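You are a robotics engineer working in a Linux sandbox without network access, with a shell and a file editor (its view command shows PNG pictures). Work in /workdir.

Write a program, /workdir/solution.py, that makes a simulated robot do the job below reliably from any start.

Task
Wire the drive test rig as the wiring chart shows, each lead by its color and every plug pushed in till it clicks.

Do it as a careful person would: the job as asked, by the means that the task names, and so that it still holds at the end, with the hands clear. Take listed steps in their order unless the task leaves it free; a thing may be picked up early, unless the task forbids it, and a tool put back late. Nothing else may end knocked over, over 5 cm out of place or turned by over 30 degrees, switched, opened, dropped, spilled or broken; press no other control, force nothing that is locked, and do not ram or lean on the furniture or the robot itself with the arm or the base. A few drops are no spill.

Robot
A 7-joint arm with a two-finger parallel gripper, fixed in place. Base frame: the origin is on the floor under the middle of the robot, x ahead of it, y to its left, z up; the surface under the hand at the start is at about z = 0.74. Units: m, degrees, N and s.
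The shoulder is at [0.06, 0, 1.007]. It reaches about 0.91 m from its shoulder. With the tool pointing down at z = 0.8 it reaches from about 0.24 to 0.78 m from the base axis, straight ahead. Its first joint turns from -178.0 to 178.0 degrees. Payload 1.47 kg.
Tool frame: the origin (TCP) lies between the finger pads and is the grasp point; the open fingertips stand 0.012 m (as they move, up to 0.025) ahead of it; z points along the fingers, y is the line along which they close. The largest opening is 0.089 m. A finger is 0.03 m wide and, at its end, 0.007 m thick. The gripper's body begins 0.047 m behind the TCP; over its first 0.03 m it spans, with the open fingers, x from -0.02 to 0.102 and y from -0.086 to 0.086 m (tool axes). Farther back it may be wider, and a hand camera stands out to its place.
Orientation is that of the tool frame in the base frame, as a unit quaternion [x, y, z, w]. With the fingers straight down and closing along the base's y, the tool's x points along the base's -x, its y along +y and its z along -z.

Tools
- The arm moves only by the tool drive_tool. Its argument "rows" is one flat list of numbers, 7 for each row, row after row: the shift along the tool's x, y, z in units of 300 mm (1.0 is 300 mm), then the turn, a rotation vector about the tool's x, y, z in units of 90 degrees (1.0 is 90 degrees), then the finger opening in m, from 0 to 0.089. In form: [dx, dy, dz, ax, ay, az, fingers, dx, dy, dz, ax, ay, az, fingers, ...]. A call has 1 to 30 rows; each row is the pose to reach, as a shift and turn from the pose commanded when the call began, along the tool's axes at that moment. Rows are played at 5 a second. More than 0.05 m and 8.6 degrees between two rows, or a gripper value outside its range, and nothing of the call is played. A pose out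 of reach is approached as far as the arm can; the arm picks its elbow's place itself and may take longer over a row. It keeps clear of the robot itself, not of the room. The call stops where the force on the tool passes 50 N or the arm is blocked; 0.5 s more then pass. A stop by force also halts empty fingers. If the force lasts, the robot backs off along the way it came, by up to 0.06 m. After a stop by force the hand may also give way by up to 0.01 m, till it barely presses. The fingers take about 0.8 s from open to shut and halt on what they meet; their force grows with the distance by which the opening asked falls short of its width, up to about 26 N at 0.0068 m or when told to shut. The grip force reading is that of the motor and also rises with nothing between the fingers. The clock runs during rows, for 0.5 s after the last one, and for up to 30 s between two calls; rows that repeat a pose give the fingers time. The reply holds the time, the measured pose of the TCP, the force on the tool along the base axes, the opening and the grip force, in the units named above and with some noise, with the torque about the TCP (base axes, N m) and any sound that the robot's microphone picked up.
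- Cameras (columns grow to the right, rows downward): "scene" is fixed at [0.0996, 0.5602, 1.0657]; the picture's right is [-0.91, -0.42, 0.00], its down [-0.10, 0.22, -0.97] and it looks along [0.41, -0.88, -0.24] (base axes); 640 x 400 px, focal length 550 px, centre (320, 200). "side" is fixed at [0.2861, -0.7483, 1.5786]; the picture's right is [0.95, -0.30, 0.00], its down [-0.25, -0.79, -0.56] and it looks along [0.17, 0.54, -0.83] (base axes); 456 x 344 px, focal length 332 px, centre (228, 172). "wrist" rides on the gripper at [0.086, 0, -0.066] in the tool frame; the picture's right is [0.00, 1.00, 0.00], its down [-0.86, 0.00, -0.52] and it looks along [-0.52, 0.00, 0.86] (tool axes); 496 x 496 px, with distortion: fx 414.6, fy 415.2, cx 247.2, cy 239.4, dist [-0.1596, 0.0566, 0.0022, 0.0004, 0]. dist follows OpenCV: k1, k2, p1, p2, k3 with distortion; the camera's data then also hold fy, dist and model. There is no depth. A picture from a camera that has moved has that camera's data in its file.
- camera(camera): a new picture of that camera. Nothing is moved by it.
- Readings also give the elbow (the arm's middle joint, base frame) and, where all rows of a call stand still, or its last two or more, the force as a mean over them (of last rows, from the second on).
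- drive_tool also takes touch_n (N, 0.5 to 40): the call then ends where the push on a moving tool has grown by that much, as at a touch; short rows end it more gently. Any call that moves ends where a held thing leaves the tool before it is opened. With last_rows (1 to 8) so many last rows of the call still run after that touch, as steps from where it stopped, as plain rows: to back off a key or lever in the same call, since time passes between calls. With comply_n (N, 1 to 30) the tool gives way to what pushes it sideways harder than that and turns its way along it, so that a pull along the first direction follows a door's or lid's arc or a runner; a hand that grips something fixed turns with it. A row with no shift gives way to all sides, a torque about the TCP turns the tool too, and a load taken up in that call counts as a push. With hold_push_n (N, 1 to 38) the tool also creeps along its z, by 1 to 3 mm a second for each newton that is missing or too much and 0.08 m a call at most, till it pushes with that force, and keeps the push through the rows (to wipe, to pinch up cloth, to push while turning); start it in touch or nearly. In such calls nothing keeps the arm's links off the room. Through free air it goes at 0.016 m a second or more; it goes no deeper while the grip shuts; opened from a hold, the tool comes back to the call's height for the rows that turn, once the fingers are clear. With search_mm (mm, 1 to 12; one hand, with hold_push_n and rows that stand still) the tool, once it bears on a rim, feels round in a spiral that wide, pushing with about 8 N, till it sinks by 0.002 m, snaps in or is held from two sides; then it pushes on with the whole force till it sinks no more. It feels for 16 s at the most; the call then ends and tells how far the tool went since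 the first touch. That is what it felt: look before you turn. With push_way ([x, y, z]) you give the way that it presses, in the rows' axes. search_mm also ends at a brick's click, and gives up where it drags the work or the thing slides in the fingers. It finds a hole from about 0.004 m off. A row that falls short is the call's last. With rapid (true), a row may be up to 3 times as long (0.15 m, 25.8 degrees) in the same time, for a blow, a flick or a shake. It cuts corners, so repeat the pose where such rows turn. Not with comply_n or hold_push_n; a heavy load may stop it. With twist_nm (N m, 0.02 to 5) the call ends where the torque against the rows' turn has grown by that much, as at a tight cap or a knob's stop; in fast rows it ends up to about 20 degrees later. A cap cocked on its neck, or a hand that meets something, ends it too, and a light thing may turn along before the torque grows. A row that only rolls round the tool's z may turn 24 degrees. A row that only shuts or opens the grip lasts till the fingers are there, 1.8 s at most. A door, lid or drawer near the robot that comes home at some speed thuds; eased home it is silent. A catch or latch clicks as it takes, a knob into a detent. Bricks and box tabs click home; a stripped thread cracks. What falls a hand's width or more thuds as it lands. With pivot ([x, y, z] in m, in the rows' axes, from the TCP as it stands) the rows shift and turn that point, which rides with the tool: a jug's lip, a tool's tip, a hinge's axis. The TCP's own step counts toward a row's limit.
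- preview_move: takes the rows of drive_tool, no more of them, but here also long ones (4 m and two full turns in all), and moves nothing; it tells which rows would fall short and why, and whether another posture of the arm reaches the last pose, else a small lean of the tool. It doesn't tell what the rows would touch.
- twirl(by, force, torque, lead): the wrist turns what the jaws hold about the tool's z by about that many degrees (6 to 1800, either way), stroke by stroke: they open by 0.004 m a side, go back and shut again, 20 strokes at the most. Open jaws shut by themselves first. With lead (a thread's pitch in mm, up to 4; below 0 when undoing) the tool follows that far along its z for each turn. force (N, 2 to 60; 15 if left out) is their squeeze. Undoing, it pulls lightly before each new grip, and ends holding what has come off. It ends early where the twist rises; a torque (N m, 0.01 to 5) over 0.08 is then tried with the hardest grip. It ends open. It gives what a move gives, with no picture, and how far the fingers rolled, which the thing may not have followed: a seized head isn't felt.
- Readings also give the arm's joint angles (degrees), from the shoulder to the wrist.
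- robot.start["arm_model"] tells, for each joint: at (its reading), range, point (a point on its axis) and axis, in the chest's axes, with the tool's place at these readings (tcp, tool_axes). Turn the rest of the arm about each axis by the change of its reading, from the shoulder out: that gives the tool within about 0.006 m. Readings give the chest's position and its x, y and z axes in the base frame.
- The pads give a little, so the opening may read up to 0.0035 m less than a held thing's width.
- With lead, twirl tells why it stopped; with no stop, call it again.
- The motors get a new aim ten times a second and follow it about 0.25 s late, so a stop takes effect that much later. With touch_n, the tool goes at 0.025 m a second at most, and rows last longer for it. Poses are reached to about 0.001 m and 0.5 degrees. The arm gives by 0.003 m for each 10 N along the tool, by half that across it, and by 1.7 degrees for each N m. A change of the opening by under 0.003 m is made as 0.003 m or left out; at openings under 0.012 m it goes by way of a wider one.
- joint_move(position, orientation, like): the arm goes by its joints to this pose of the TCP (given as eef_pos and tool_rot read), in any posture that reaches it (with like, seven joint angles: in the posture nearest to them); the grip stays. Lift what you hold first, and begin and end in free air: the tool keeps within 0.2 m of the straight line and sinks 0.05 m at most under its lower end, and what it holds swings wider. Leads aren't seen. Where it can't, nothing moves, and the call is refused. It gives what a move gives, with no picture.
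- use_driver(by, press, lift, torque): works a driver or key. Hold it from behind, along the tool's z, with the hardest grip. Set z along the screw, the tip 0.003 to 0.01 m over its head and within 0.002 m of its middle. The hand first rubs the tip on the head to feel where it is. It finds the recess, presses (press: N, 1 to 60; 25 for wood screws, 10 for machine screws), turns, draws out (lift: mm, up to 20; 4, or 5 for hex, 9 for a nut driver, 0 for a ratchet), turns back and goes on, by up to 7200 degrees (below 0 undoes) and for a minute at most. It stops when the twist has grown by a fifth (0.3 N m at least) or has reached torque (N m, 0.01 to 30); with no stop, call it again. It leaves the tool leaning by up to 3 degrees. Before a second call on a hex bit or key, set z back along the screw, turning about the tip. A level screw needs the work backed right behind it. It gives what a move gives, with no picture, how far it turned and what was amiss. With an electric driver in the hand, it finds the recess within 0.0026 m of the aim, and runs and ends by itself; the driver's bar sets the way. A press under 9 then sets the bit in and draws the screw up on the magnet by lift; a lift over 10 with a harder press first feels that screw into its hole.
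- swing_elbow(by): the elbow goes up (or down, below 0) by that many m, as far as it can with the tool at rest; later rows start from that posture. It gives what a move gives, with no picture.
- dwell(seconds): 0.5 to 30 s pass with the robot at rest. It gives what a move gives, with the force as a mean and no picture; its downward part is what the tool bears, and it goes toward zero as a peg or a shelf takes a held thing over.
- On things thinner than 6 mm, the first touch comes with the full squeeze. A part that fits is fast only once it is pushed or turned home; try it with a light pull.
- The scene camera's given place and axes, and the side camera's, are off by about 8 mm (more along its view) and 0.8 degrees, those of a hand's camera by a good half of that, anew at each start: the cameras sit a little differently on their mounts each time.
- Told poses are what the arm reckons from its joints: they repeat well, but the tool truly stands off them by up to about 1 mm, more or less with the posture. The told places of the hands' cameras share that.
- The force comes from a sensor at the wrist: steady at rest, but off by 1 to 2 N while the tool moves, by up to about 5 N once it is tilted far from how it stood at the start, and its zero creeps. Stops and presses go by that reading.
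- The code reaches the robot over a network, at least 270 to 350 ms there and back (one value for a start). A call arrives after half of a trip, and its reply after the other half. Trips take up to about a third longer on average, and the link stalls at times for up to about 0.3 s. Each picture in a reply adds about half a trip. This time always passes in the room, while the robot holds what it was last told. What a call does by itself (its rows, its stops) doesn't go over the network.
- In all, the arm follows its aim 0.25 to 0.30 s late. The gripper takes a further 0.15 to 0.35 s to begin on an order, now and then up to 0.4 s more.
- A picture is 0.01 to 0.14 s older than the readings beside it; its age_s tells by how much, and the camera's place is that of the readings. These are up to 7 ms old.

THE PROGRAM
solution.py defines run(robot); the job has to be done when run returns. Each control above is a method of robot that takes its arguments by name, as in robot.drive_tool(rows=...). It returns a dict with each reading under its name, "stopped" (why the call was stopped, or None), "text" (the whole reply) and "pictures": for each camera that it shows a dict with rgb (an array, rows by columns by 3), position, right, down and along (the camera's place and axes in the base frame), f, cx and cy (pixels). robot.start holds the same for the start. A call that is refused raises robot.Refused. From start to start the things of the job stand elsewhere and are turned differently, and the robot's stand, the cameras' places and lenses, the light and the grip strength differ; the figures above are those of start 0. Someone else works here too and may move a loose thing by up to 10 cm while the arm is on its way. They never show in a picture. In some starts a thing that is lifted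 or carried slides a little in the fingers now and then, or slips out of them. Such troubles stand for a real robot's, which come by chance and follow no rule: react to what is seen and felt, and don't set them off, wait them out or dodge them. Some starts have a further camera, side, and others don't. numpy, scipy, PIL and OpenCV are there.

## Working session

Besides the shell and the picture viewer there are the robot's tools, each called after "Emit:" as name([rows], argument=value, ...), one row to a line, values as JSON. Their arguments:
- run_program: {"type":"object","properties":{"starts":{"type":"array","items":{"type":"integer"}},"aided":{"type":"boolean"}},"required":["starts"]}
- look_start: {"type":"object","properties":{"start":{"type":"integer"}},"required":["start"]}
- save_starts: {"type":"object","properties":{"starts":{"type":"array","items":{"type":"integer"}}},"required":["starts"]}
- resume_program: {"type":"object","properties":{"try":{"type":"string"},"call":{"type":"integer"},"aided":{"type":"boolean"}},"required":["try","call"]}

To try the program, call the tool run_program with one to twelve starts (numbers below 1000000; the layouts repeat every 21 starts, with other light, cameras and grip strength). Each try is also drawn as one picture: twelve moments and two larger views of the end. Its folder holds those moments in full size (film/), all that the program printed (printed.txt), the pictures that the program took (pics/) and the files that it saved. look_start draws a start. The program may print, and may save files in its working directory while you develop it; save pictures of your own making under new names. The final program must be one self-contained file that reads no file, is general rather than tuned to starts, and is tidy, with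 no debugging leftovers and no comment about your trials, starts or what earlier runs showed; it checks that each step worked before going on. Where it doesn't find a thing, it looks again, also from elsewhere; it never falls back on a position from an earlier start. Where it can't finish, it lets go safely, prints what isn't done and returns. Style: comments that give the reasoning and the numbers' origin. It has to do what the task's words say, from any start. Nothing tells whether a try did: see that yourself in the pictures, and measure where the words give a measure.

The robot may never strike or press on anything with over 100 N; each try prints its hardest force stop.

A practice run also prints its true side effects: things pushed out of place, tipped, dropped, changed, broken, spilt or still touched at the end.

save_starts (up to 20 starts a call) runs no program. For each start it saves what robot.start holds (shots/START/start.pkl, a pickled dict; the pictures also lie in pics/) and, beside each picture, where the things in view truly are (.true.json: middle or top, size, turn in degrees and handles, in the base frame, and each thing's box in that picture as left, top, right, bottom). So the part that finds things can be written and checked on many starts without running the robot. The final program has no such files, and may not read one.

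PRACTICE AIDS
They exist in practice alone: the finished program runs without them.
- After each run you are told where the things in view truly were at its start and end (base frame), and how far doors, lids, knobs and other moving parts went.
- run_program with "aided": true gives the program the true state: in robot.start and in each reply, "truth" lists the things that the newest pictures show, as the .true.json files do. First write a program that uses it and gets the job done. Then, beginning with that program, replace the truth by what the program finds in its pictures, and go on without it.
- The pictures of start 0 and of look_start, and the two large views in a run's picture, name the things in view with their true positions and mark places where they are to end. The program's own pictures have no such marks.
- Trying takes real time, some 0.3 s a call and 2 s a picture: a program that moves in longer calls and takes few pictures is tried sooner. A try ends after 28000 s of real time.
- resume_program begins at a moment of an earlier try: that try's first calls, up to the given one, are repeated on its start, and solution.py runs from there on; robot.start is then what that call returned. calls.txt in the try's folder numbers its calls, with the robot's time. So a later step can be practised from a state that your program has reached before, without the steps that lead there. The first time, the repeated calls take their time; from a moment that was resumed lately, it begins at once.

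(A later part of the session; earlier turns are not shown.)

View /workdir/v/a.png

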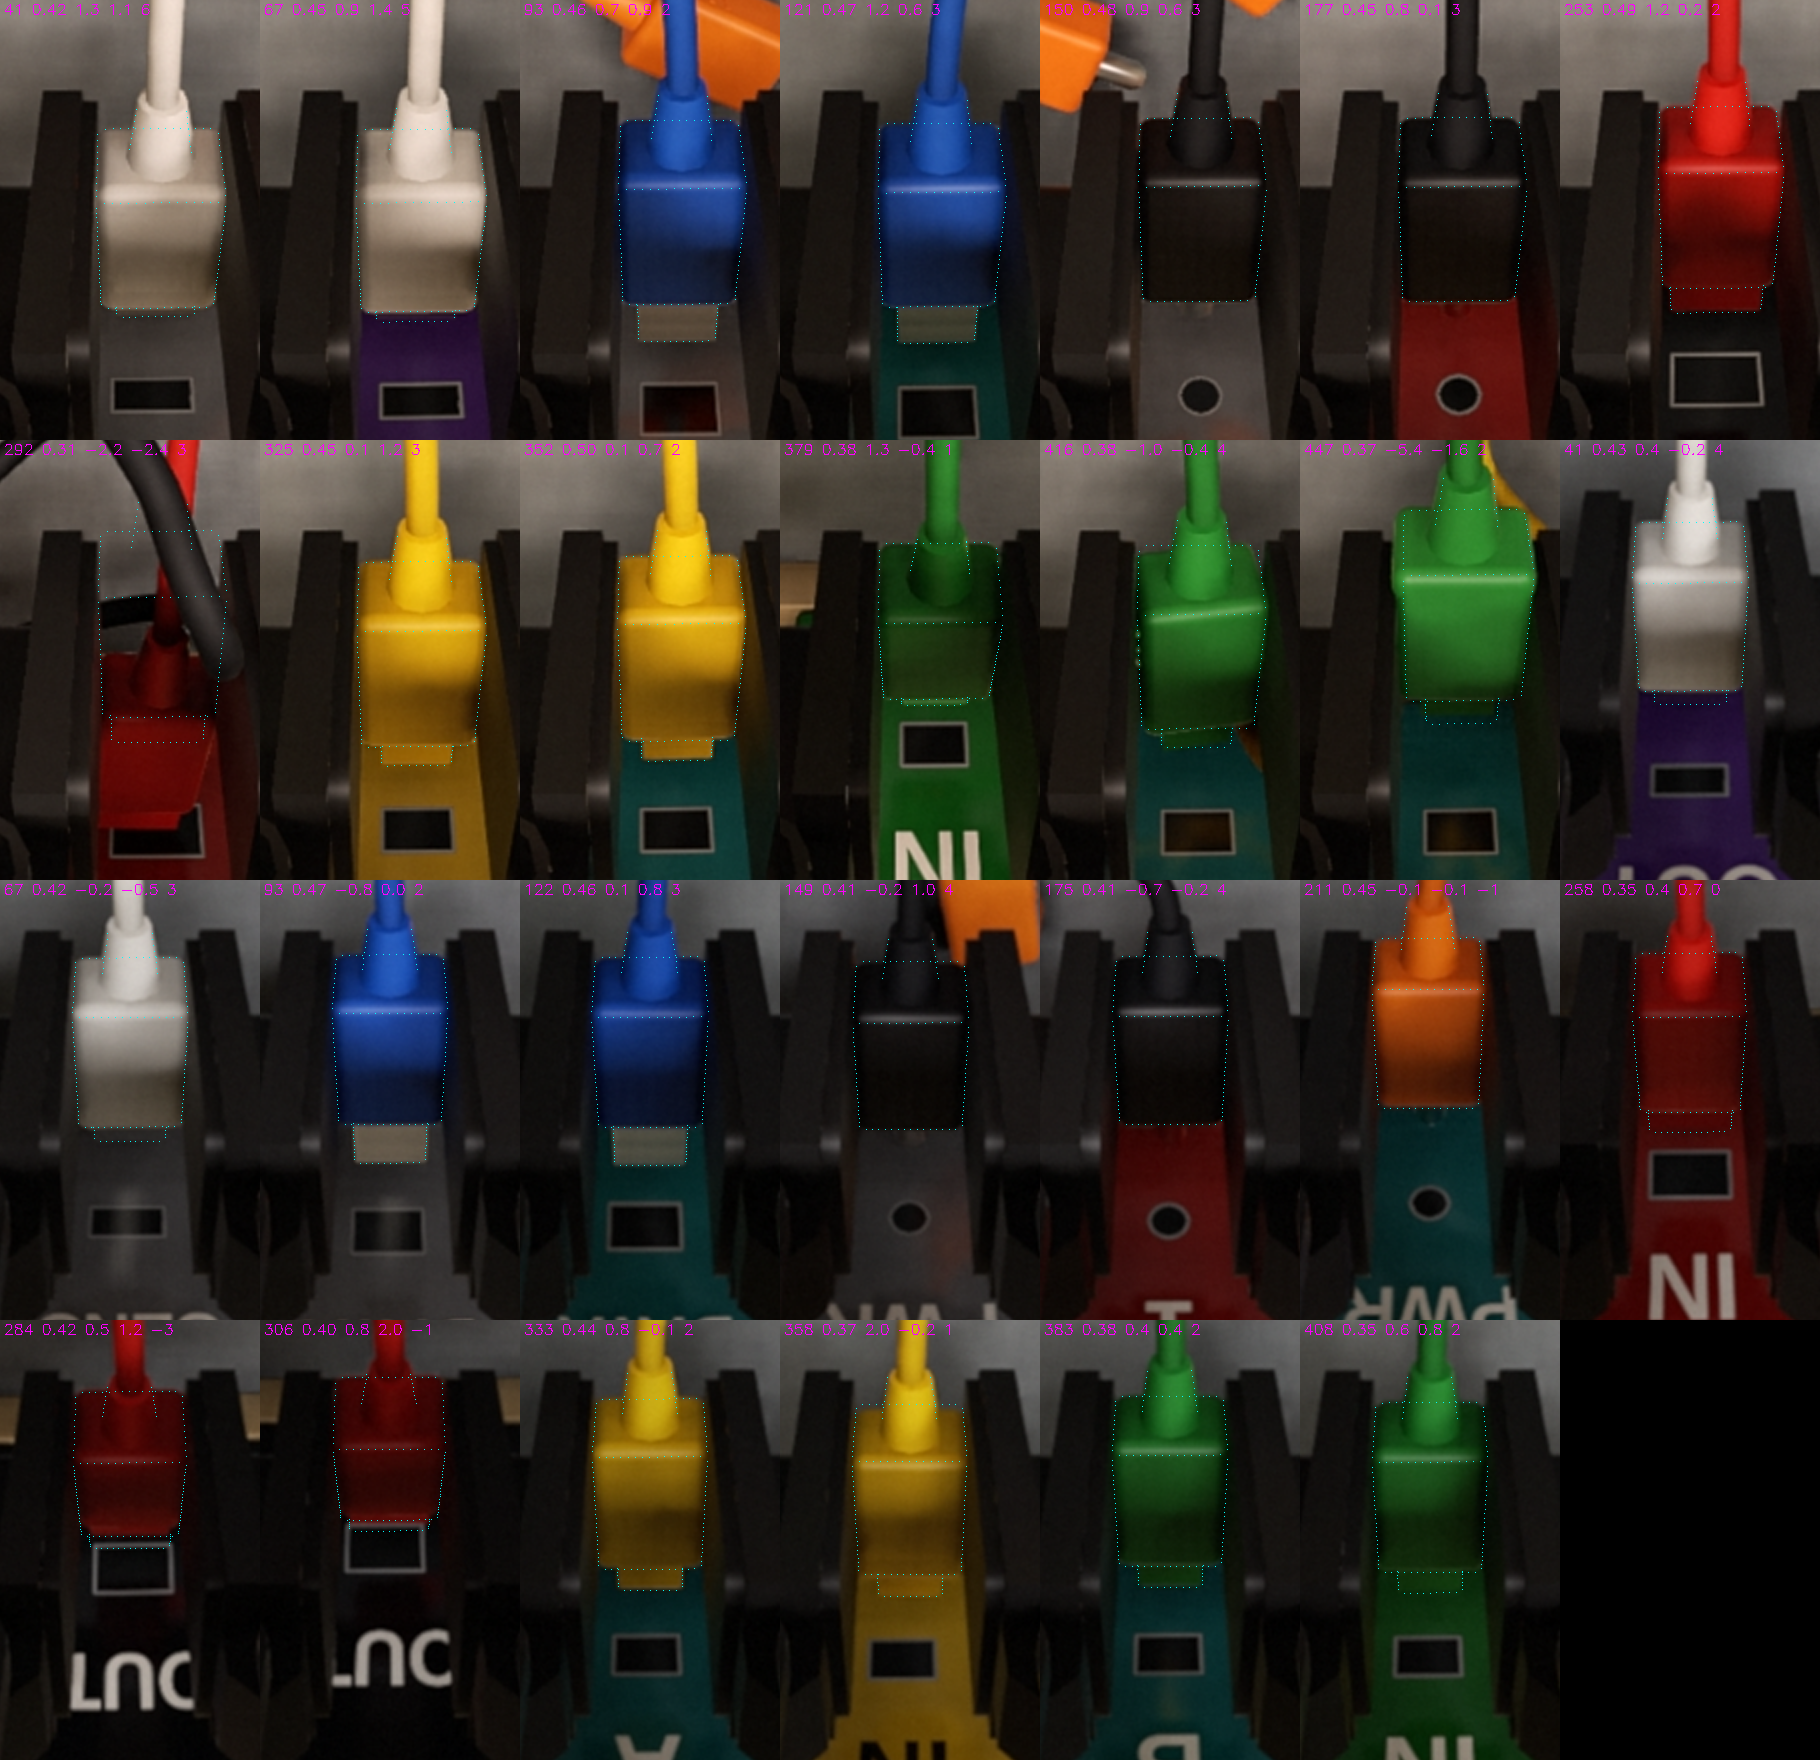

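```bash
cd /workdir && ls && wc -l src/* && cat build.sh && cat src/1_head.py src/2_view.py
```

```text
base.py
base2.py
build.sh
cal0.pkl
cal1.py
cal2.py
cal3.py
cal4.py
cam.py
film.py
kin.py
lib.py
logs.py
main.py
mont.py
pics
runs
shots
solution.py
src
start0
t_col.py
t_held.py
t_loc.py
t_mos.py
t_plug.py
t_rig.py
v
  135 src/1_head.py
   59 src/2_view.py
  121 src/3_rig.py
  228 src/4_plugs.py
  190 src/5_arm.py
  282 src/6_job.py
   52 src/dev_tail.py
   22 src/exp.py
 1089 total
#!/bin/bash
# usage: build.sh [extra files]   -> solution.py
cat src/1_head.py src/2_view.py src/3_rig.py src/4_plugs.py src/5_arm.py src/6_job.py "$@" > solution.py
"""Wire the drive test rig as its wiring chart shows.

The hand camera finds the rig, is calibrated on the sockets, and then finds each plug by its
colour and shape.  A plug is taken from above by its sides, with the camera over its cable,
carried to its socket and pushed in until the latch is heard.  Each step is checked by picture,
opening, force or sound, and a step that failed is tried again from a fresh look.

Lengths are in m and angles in degrees.  The rig frame has its origin on the bench, under the
mouth of the battery's socket; x points into the sockets, y to the left and z up.
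"""
from dataclasses import dataclass, replace
from itertools import permutations, product

import cv2
import numpy as np
from numpy.lib.stride_tricks import sliding_window_view
from scipy.optimize import least_squares
from scipy.spatial.transform import Rotation

MM = 0.001

# ---------------------------------------------------------------------------------------------
# The rig and its leads.  Sizes were measured in calibrated pictures of the hand camera.
# ---------------------------------------------------------------------------------------------

BENCH_Z = 0.74          # given with the task; the calibration refines it
SOCKET_Z = 42.5 * MM    # all sockets lie in one row on the modules' common front
MODULE_TOP = 78 * MM

# Modules: hue (None where black or grey), then from, to and depth in mm along the row.
MODULES = [(None, -34, 35, 100), (0, 50, 174, 70), (None, 189, 313, 80), (272, 328, 377, 50),
           (178, 392, 556, 80), (46, 571, 627, 60), (120, 643, 699, 60)]

# Sockets: mm to the right of the battery's.
SOCKETS = {"BATTERY OUT": 0, "POWER HUB IN": 72, "POWER HUB 1": 112, "POWER HUB 2": 152,
           "CONTROLLER PWR": 211, "CONTROLLER DATA": 251, "CONTROLLER SENS": 291,
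           "GYRO OUT": 352.5, "MOTOR DRIVER PWR": 414, "MOTOR DRIVER DATA": 454,
           "MOTOR DRIVER A": 494, "MOTOR DRIVER B": 534, "MOTOR A IN": 599, "MOTOR B IN": 671}

# The wiring chart, row by row.
CHART = {"red": ("BATTERY OUT", "POWER HUB IN"),
         "black": ("POWER HUB 1", "CONTROLLER PWR"),
         "orange": ("POWER HUB 2", "MOTOR DRIVER PWR"),
         "white": ("CONTROLLER SENS", "GYRO OUT"),
         "blue": ("CONTROLLER DATA", "MOTOR DRIVER DATA"),
         "yellow": ("MOTOR DRIVER A", "MOTOR A IN"),
         "green": ("MOTOR DRIVER B", "MOTOR B IN")}
COLOUR_OF = {socket: colour for colour, ends in CHART.items() for socket in ends}


@dataclass(frozen=True)
class Kind:
    """A kind of connector, in mm: the plug's nose and the bright rim round its socket."""
    nose: tuple             # length, width, height
    rim: tuple              # width, height
    round: bool = False
    metal: bool = True      # else the nose has the lead's colour


BARREL = Kind((10, 5.5, 5.5), (7.15, 7.15), round=True)
MOTOR = Kind((9, 10.7, 6.7), (12.3, 8.3), metal=False)
KINDS = {"red": Kind((9, 14, 8.3), (15.5, 9.9), metal=False), "black": BARREL, "orange": BARREL,
         "white": Kind((9, 12, 4.5), (13.7, 6.2)), "blue": Kind((13, 12, 8), (13.55, 9.7)),
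         "yellow": MOTOR, "green": MOTOR}

# Every plug has the same body, with a conical cable boot behind it.
BODY = np.array([26, 17, 13]) * MM
BOOT = 10 * MM
CABLE = 4 * MM


class Trouble(Exception):
    """A step did not work; the message says which."""


def socket_mouth(name):
    return np.array([0, -SOCKETS[name] * MM, SOCKET_Z])


def turn(yaw=0.0, pitch=0.0, roll=0.0):
    """Rotation matrix of a thing whose x heads along yaw and is raised by pitch."""
    return Rotation.from_euler("ZYX", [yaw, -pitch, roll], degrees=True).as_matrix()


def hand_axes(yaw=0.0, pitch=0.0):
    """The tool's axes: fingers down and leaning forward by pitch, the camera behind them."""
    return turn(yaw, pitch) @ np.diag([-1.0, 1.0, -1.0])


def wrapped(angle):
    return (angle + 180) % 360 - 180


def ramp(value, zero, one):
    return np.clip((value - zero) / (one - zero), 0, 1)


@dataclass(frozen=True)
class Pose:
    """A place and its axes (the columns of a matrix)."""
    at: np.ndarray
    axes: np.ndarray

    def __call__(self, points):
        return np.asarray(points) @ self.axes.T + self.at

    def __matmul__(self, other):
        return Pose(self(other.at), self.axes @ other.axes)

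    @property
    def inverse(self):
        return Pose(-self.at @ self.axes, self.axes.T)

    @property
    def yaw(self):
        """Heading, taken from the level y axis, which tool and plug have alike."""
        return np.degrees(np.arctan2(-self.axes[0, 1], self.axes[1, 1]))

    def shifted(self, x=0.0, y=0.0, z=0.0):
        """Moved along the axes of the frame that it is given in."""
        return Pose(self.at + [x, y, z], self.axes)

    def step_to(self, other):
        """Shift and rotation vector, in this pose's own axes, that lead to the other."""
        step = self.inverse @ other
        return np.r_[step.at, Rotation.from_matrix(step.axes).as_rotvec(degrees=True)]

    def stepped(self, step):
        return self @ Pose(np.asarray(step[:3]),
                           Rotation.from_rotvec(step[3:], degrees=True).as_matrix())


IDENTITY = Pose(np.zeros(3), np.eye(3))


# ---------------------------------------------------------------------------------------------
# Pictures
# ---------------------------------------------------------------------------------------------

class View:
    """A picture with its camera, placed in a frame of choice."""

    def __init__(self, picture, frame=IDENTITY, mount_error=np.zeros(6)):
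        self.picture = picture
        self.rgb = np.ascontiguousarray(picture["rgb"][..., :3], np.uint8)
        axes = np.array([picture[key] for key in ("right", "down", "along")], float).T
        told = Pose(np.array(picture["position"], float), Rotation.from_matrix(axes).as_matrix())
        self.pose = frame.inverse @ told.stepped(mount_error)
        self.focal = np.array([picture["f"], picture.get("fy", picture["f"])], float)
        self.centre = np.array([picture["cx"], picture["cy"]], float)
        self.dist = np.array(picture.get("dist", np.zeros(5)), float)

    def project(self, points):
        """Pixels of points; those behind or far beside the camera land outside the picture."""
        local = self.pose.inverse(points)
        depth = np.maximum(local[..., 2], 1e-4)
        x, y = (np.clip(local[..., i] / depth, -1.5, 1.5) for i in (0, 1))
        k1, k2, p1, p2, k3 = self.dist
        r2 = x * x + y * y
        gain = 1 + r2 * (k1 + r2 * (k2 + r2 * k3))
        bent = np.stack([x * gain + 2 * p1 * x * y + p2 * (r2 + 2 * x * x),
                         y * gain + p1 * (r2 + 2 * y * y) + 2 * p2 * x * y], -1)
        return bent * self.focal + self.centre

    def rays(self):
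        """Each pixel's line of sight."""
        rows, columns = self.rgb.shape[:2]
        bent = (np.dstack(np.meshgrid(np.arange(columns), np.arange(rows))) - self.centre) / self.focal
        straight = bent
        for _ in range(4):
            r2 = (straight ** 2).sum(-1, keepdims=True)
            straight = bent / (1 + r2 * (self.dist[0] + r2 * self.dist[1]))
        return np.dstack([straight, np.ones((rows, columns))]) @ self.pose.axes.T

    def shows(self, points, margin=0):
        pixels = self.project(points)
        size = np.array(self.rgb.shape[1::-1])
        return ((pixels >= margin) & (pixels <= size - 1 - margin)).all(-1)

    def sample(self, image, points):
        """The image's values at a 2-D array of points, zero outside of it."""
        return sample(image, self.project(points))


def sample(image, pixels):
    pixels = pixels.astype(np.float32)
    return cv2.remap(image, pixels[..., 0], pixels[..., 1], cv2.INTER_LINEAR)


def grid(xs, ys, z):
    """Points of a level plane, x along the rows' index and y along the columns'."""
    return np.stack(np.broadcast_arrays(xs[:, None], ys[None, :], z), -1)
```

```bash
cd /workdir && cat src/3_rig.py src/4_plugs.py
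```

```text
# ---------------------------------------------------------------------------------------------
# Finding the rig
# ---------------------------------------------------------------------------------------------

def locate_rig(pictures):
    """The rig's frame to a centimetre or two, from the row of coloured modules, or None.

    Each picture is laid onto the level of the modules' tops and of their fronts, and the
    row is slid and turned over these maps to where most of it meets its own hue.
    """
    cell, border = 8 * MM, 100
    xs = np.arange(-border, border + 125) * cell            # origins 0 to 1 m ahead
    ys = np.arange(-border - 100, border + 100) * cell      # and 0.8 m to either side
    coloured = [module for module in MODULES if module[0] is not None]
    levels = [MODULE_TOP, 20 * MM]
    maps = np.zeros((len(coloured), len(levels), len(xs), len(ys)), np.float32)
    for picture in pictures:
        view = View(picture)
        hue, saturation, value = cv2.split(
            cv2.cvtColor(view.rgb.astype(np.float32), cv2.COLOR_RGB2HSV))
        vivid = ramp(saturation, 0.35, 0.55) * (value > 25)
        weight = 1.0 if "dist" in picture else 0.4      # the hand camera is nearer and truer
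        for j, height in enumerate(levels):
            pixels = view.project(grid(xs, ys, BENCH_Z + height))
            for i, module in enumerate(coloured):
                match = vivid * ramp(abs(wrapped(hue - module[0])), 22, 12)
                maps[i, j] += weight * sample(match.astype(np.float32), pixels)

    best = (0.0, None, None)
    for yaw in np.arange(-80, 80, 1.0):
        found = np.zeros((len(coloured), 125, 200), np.float32)
        for i, (_, left, right, depth) in enumerate(coloured):
            # Level, mm behind the front and weight: the hue has to reach to the top's far
            # end and to the front's foot, and to stop there.
            spots = [(0, 8, 1), (0, depth - 8, 1), (1, 0, 1), (0, depth + 12, -1), (1, -16, -1)]
            for (j, x, weight), y in product(spots, -np.linspace(left + 5, right - 5, 5)):
                row, column, _ = np.rint(turn(yaw) @ [x, y, 0] * MM / cell + border).astype(int)
                found[i] += weight / 15 * maps[i, j, row:row + 125, column:column + 200]
        score = np.sqrt(found.clip(0)).sum(0)       # the root favours places where all fit
        row, column = np.unravel_index(score.argmax(), score.shape)
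        if score[row, column] > best[0]:
            origin = np.array([xs[border + row], ys[border + column], BENCH_Z])
            best = (score[row, column], Pose(origin, turn(yaw)), found[:, row, column])
    return best[1] if best[1] is not None and (best[2] > 0.15).sum() >= 4 else None


def find_socket(view, name, reach):
    """Where a free socket shows on the rig's front, within reach of its place, or None.

    A socket is a dark hole with a thin bright rim.  The front is redrawn flat on, where the
    rim has its true size and can be matched with a drawing of it.
    """
    kind, cell = KINDS[COLOUR_OF[name]], 0.25
    half = np.array(kind.rim) / 2

    def mesh(margin):
        wide, high = np.ceil((half + margin) / cell)
        return np.meshgrid(np.arange(-wide, wide + 1) * cell, np.arange(-high, high + 1) * cell)

    y, z = mesh(1.5)
    outside = np.hypot(y, z) - half[0] if kind.round else np.maximum(abs(y) - half[0],
                                                                     abs(z) - half[1])
    front = 0.1 if name == "BATTERY OUT" else 0.6       # how bright the module is beside the rim
    drawing = np.exp(-outside ** 2 / 0.3) * (1 - front / 2) + front * ramp(outside, -0.5, 0.5)
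    y, z = mesh(1.5 + reach / MM)
    patch = view.sample(view.rgb, socket_mouth(name) + np.stack([0 * y, y, z], -1) * MM)
    lightness = patch.min(-1).astype(np.float32) + patch.max(-1)
    score = cv2.matchTemplate(lightness, drawing.astype(np.float32), cv2.TM_CCOEFF_NORMED)
    row, column = np.unravel_index(score.argmax(), score.shape)
    if score[row, column] < 0.62 or not (0 < row < len(score) - 1
                                         and 0 < column < score.shape[1] - 1):
        return None

    def summit(line, i):
        before, top, after = line[i - 1:i + 2]
        return i + (before - after) / (2 * (before - 2 * top + after) - 1e-9) - len(line) // 2

    offset = np.array([0, summit(score[row], column), summit(score[:, column], row)])
    return socket_mouth(name) + offset * cell * MM


def calibrate(pictures, rig, mount_error, reaches):
    """Fit the rig's frame and the hand camera's mounting error to the sockets in pictures.

    Seen with the hand turned and leaning in different ways, the two can be told apart.
    Each round looks for the sockets within a shorter reach of where the last one put them.
    Returns both, and for each picture the number of sockets that agree with the fit.
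    """
    spread = np.r_[[5 * MM] * 3, [0.5] * 3]     # of the mounting error, as given with the task
    agreeing = np.zeros(len(pictures), int)
    for reach in reaches:
        sightings = []
        for picture in pictures:
            view = View(picture, rig, mount_error)
            places = {name: find_socket(view, name, reach) for name in SOCKETS
                      if view.shows(socket_mouth(name), margin=30)
                      and np.linalg.norm(socket_mouth(name) - view.pose.at) < 0.3}
            names = [name for name in places if places[name] is not None]
            sightings.append((np.reshape([socket_mouth(name) for name in names], (-1, 3)),
                              view.project(np.reshape([places[name] for name in names], (-1, 3)))))
        if sum(len(mouths) for mouths, _ in sightings) < 3:
            break

        def unpack(x, rig=rig):
            return rig.stepped([*x[:3], 0, 0, x[3]]), x[4:]

        def misses(x):
            return [View(picture, *unpack(x)).project(mouths) - pixels
                    for picture, (mouths, pixels) in zip(pictures, sightings)]

        def residuals(x):       # in units of 0.3 px, the scatter of a rim's measured middle
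            return np.r_[np.concatenate(misses(x)).ravel() / 0.3, x[4:] / spread,
                         (rig.at[2] + x[2] - BENCH_Z) / (5 * MM)]

        fit = least_squares(residuals, np.r_[np.zeros(4), mount_error], loss="soft_l1",
                            x_scale=np.r_[[5 * MM] * 3, 1, spread])
        agreeing = np.array([(np.linalg.norm(miss, axis=1) < 2).sum() for miss in misses(fit.x)])
        rig, mount_error = unpack(fit.x)
    return rig, mount_error, agreeing


# ---------------------------------------------------------------------------------------------
# Finding plugs
# ---------------------------------------------------------------------------------------------

# Hue and how far it may stray, once the picture is balanced on the grey bench.
HUES = {"red": (1, 13), "orange": (27, 13), "yellow": (54, 14), "green": (122, 30),
        "blue": (220, 22)}
BOARD_EDGE = -5 * MM        # the modules' board stands out before their front


def box(xs, ys, zs):
    return np.array([[x, y, z] for x in xs for y in ys for z in zs], float)


def fingertip(opening):
    """How far the fingertips stand ahead of the TCP; they swing on an arc as they shut."""
    return np.interp(opening, [0, 0.017, 0.03, 0.05, 0.089], [24.3, 25.3, 24.9, 23.1, 12.3]) * MM


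def finger_shapes(opening):
    """Convex parts of both fingers, as points in the tool frame."""
    inner, tip = opening / 2 / MM, fingertip(opening) / MM
    pad = box((-15, 15), (inner, inner + 7), (tip, tip - 50))
    knuckle = box((-15, 15), (inner, inner + 14), (tip - 17, tip - 50))
    link = np.vstack([box((-15, 15), (inner + 2, inner + 24), (tip - 40,)),
                      box((-20, 20), (15, 75), (-50,))])
    return [part * [MM, side * MM, MM] for part in (pad, knuckle, link) for side in (1, -1)]


class Sight:
    """A view of the bench, sorted pixel by pixel into the leads' colours and bare bench.

    What is neither (the rig, the fingers, other things) speaks neither for a plug nor against.
    """

    def __init__(self, view, tool, opening):
        self.view = view
        rgb = cv2.GaussianBlur(view.rgb.astype(np.float32), (0, 0), 0.7)
        self.logarithm = np.log(rgb + 25)       # edges count alike in light and in shade
        fingers = np.zeros(rgb.shape[:2], np.uint8)
        for part in finger_shapes(opening):
            outline = cv2.convexHull(view.project(tool(part)).astype(np.float32))
            cv2.fillConvexPoly(fingers, np.rint(outline).astype(np.int32), 1)
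        self.unhidden = 1 - cv2.dilate(fingers, np.ones((5, 5))).astype(np.float32)
        rays = view.rays()
        landing = view.pose.at[0] + rays[..., 0] * view.pose.at[2] / np.maximum(-rays[..., 2], 1e-3)
        usable = self.unhidden * (landing < BOARD_EDGE)

        _, saturation, value = cv2.split(cv2.cvtColor(rgb, cv2.COLOR_RGB2HSV))
        grey = (usable > 0) & (saturation < 0.3) & (value > 40)
        cast = np.median(rgb[grey], axis=0) if grey.any() else np.full(3, 128, np.float32)
        rgb *= cast.mean() / cast
        hue, saturation, value = cv2.split(cv2.cvtColor(rgb, cv2.COLOR_RGB2HSV))
        window = 0.07 / view.pose.at[2] * view.focal[0]     # 7 cm: a plug is the lesser part
        lightness = value / local_median(np.where(grey, value, np.nan), window, cast.mean())
        vivid = ramp(saturation, 0.2, 0.6) * ramp(lightness, 0.3, 0.5)
        shares = {colour: vivid * ramp(abs(wrapped(hue - middle)), stray + 3, stray - 3)
                  for colour, (middle, stray) in HUES.items()}
        shares["white"] = ramp(lightness, 1.05, 1.35) * ramp(saturation, 0.3, 0.15)
        shares["black"] = ramp(lightness, 0.65, 0.35) * (1 - vivid)
        self.shares = {colour: share * usable for colour, share in shares.items()}
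        self.bench = np.clip(1 - vivid - shares["white"] - shares["black"], 0, 1) * usable


def local_median(image, window, default):
    """Median of the finite values in a window round each pixel, taken from 15 x 15 of them."""
    step = max(1, int(window / 15))
    thinned = image[::step, ::step]
    windows = sliding_window_view(np.pad(thinned, 7, constant_values=np.nan), (15, 15))
    ranked = np.sort(windows.reshape(*thinned.shape, -1))
    count = np.isfinite(ranked).sum(-1)
    median = np.take_along_axis(ranked, count[..., None] // 2, -1)[..., 0]
    median[count < 10] = default
    return cv2.resize(median, image.shape[::-1], interpolation=cv2.INTER_LINEAR)


@dataclass(frozen=True)
class Plug:
    colour: str
    pose: Pose          # of the body's middle, x toward the nose
    match: float = 0.0  # 1 where the picture shows just its outline

    def shapes(self):
        """Points of its convex parts: body, boot, nose and the first bit of cable."""
        kind, front = KINDS[self.colour], BODY[0] / 2
        angles = np.radians(np.arange(0, 360, 30))

        def rod(*rings):
            return np.vstack([np.c_[0 * angles + x, np.cos(angles) * width / 2,
                                    np.sin(angles) * width / 2] for x, width in rings])

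        length, width, height = np.array(kind.nose) * MM
        nose = (rod((front, width), (front + length, width)) if kind.round else
                box((front, front + length), (width / 2, -width / 2), (height / 2, -height / 2)))
        end = -front - BOOT
        return [self.pose(points) for points in (
            box(*np.outer(BODY / 2 - 0.3 * MM, [1, -1])), rod((-front, 8.4 * MM), (end, 6 * MM)),
            nose, rod((end, CABLE), (end - 12 * MM, CABLE)))]

    def distances(self, eye, points):
        """For each part, how far points of a level plane lie outside its outline from the eye."""
        distances = []
        for shape in self.shapes():
            rays = shape - eye
            cast = rays[:, :2] * ((points[0, 0, 2] - eye[2]) / rays[:, 2:]) + eye[:2]
            hull = cast[cv2.convexHull(cast.astype(np.float32), returnPoints=False)[:, 0]]
            edges = np.roll(hull, -1, axis=0) - hull
            normals = edges[:, ::-1] * [1, -1] / np.linalg.norm(edges, axis=1, keepdims=True)
            beyond = normals @ points[..., :2].reshape(-1, 2).T - (hull * normals).sum(1)[:, None]
            distances.append(beyond.max(0).reshape(points.shape[:2]))
        return distances

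    def template(self, eye, points):
        """+1 where it shows its colour, -1 in a ring round it and 0 where either may be."""
        body, boot, nose, cable = self.distances(eye, points)
        solid = np.minimum(body, boot)
        if not KINDS[self.colour].metal:
            solid = np.minimum(solid, nose)
        ring = (solid > MM) & (solid < 6 * MM) & (nose > MM) & (cable > 3 * MM)
        template = np.where((solid < 0) | (cable < 0), 1, -1 * ring).astype(np.float32)
        return template / abs(template).sum()

    def edges(self, eye):
        """Points, a millimetre apart, and directions of the edges that show from the eye."""
        kind, eye = KINDS[self.colour], self.pose.inverse(eye)
        half, nose = BODY / 2 - 0.4 * MM, np.array(kind.nose) * MM / 2      # rounded edges
        lines = []
        for middle, size in [(np.zeros(3), half)] + [([BODY[0] / 2 + nose[0], 0, 0], nose)] * (
                not kind.round):
            for axis in range(3):
                for corner in box(*[(0,) if i == axis else (1, -1) for i in range(3)]):
                    if ((eye - middle) * corner > size).any():      # a face of it is turned to us
                        lines.append((middle + corner * size, np.eye(3)[axis] * (size[axis] - MM)))
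        aside = np.cross(eye, [1, 0, 0]) / np.linalg.norm(eye[1:])
        for side in (aside, -aside):        # the boot's two flanks
            lines.append((side * 3.5 * MM - [BODY[0] / 2 + 0.6 * BOOT, 0, 0],
                          side * 0.45 * MM + [3.8 * MM, 0, 0]))
        points, directions = [], []
        for middle, reach in lines:
            count = int(2 * np.linalg.norm(reach) / MM) + 1
            points += [middle + share * reach for share in np.linspace(-1, 1, count)]
            directions += [reach / np.linalg.norm(reach)] * count
        points, directions = np.array(points), np.array(directions)
        # The body hides a point if the way from it to the eye runs through the body.
        crossings = (np.array([-1, 1])[:, None, None] * (half - 0.3 * MM) - points) / (eye - points)
        hidden = np.maximum(crossings.min(0).max(-1), 0) < crossings.max(0).min(-1)
        return points[~hidden], directions[~hidden]


def lying_at(xy, yaw):
    return Pose(np.array([*xy[:2], BODY[2] / 2]), turn(yaw))


def match_plug(sight, colour, point):
    """The best of all headings, and of the places within 12 mm of a point, for a lying plug."""
    cell, reach = 1.2 * MM, 10
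    steps = np.arange(-32 - reach, 33 + reach) * cell
    points = grid(point[0] + steps, point[1] + steps, BODY[2] / 2)
    evidence = sight.view.sample(sight.shares[colour] - sight.bench, points)
    best = Plug(colour, lying_at(point, 0))
    for yaw in range(-180, 180, 10):
        template = Plug(colour, lying_at(point, yaw)).template(
            sight.view.pose.at, points[reach:-reach, reach:-reach])
        scores = cv2.matchTemplate(evidence, template, cv2.TM_CCORR)
        if scores.max() > best.match:
            shift = np.array(np.unravel_index(scores.argmax(), scores.shape)) - reach
            best = Plug(colour, lying_at(point[:2] + shift * cell, yaw), scores.max())
    return best


def fit_plug(sights, plug, spread, held=False):
    """Move a plug's pose until its edges lie on those in the pictures; returns how well, too.

    `spread` is how far it may well be off, along and about its own axes.  The contrast across
    each edge point is tabled once; then clouds of poses, ever narrower, are scored on the table.
    """
    spread, random = np.asarray(spread, float), np.random.default_rng(0)
    offsets = np.arange(-40, 40.1, 0.25)        # px across an edge
    mean = np.zeros(6)
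    for narrowing in (1.0, 0.3):
        here = Plug(plug.colour, plug.pose.stepped(mean * spread))
        tables, slopes = [], []
        for sight in sights:
            project = sight.view.project
            points, directions = here.edges(sight.view.pose.at)
            pixels = project(here.pose(points))
            along = project(here.pose(points + directions * MM)) - pixels
            across = along[:, ::-1] * [1, -1] / np.linalg.norm(along, axis=1, keepdims=True)
            ladder = pixels[:, None] + across[:, None] * offsets[:, None]
            contrast = np.linalg.norm(sample(sight.logarithm, ladder + across[:, None])
                                      - sample(sight.logarithm, ladder - across[:, None]), axis=-1)
            seen = sample(np.ones_like(sight.unhidden) if held else sight.unhidden, ladder)
            tables.append(np.where(seen > 0.99, contrast / (contrast + 0.4), 0.2))
            slopes.append(np.stack([
                ((project(plug.pose.stepped((mean + 0.1 * unit) * spread)(points)) - pixels)
                 * across).sum(-1) / 0.1 for unit in np.eye(6)]))
        table, slope = np.vstack(tables), np.hstack(slopes)
        centre, cover = mean, np.eye(6) * narrowing ** 2
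        for _ in range(7):
            cloud = random.multivariate_normal(centre, cover, 1200)
            rungs = np.rint((cloud - mean) @ slope / 0.25).astype(int) + len(offsets) // 2
            fits = table[np.arange(len(table)), np.clip(rungs, 0, len(offsets) - 1)].mean(1)
            best = cloud[np.argsort(0.006 * (cloud ** 2).sum(1) - fits)[:50]]
            centre, cover = best.mean(0), 1.5 * np.cov(best.T)
        mean = centre
    return replace(plug, pose=plug.pose.stepped(mean * spread)), fits.max()


def find_plugs(sight, colour):
    """The plugs of a colour that lie on the bench in a sight, the best matched first."""
    cell = 1.5 * MM
    points = grid(np.arange(-0.42, 0, cell), sight.view.pose.at[1] + np.arange(-0.3, 0.3, cell),
                  BODY[2] / 2)
    # A cable fills a third of a 13 mm square, a plug's body all of it.
    fill = cv2.blur(sight.view.sample(sight.shares[colour], points), (9, 9))
    plugs = []
    for _ in range(5):
        if fill.max() < 0.6:
            break
        blob = points[np.unravel_index(cv2.blur(fill, (7, 7)).argmax(), fill.shape)]
        plug = match_plug(sight, colour, blob)
        fill[np.linalg.norm(points - blob, axis=-1) < 12 * MM] = 0
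        fill[np.minimum.reduce(plug.distances(sight.view.pose.at, points)) < 3 * MM] = 0
        if plug.match > 0.4:
            plugs.append(plug)
    return sorted(plugs, key=lambda plug: -plug.match)
```

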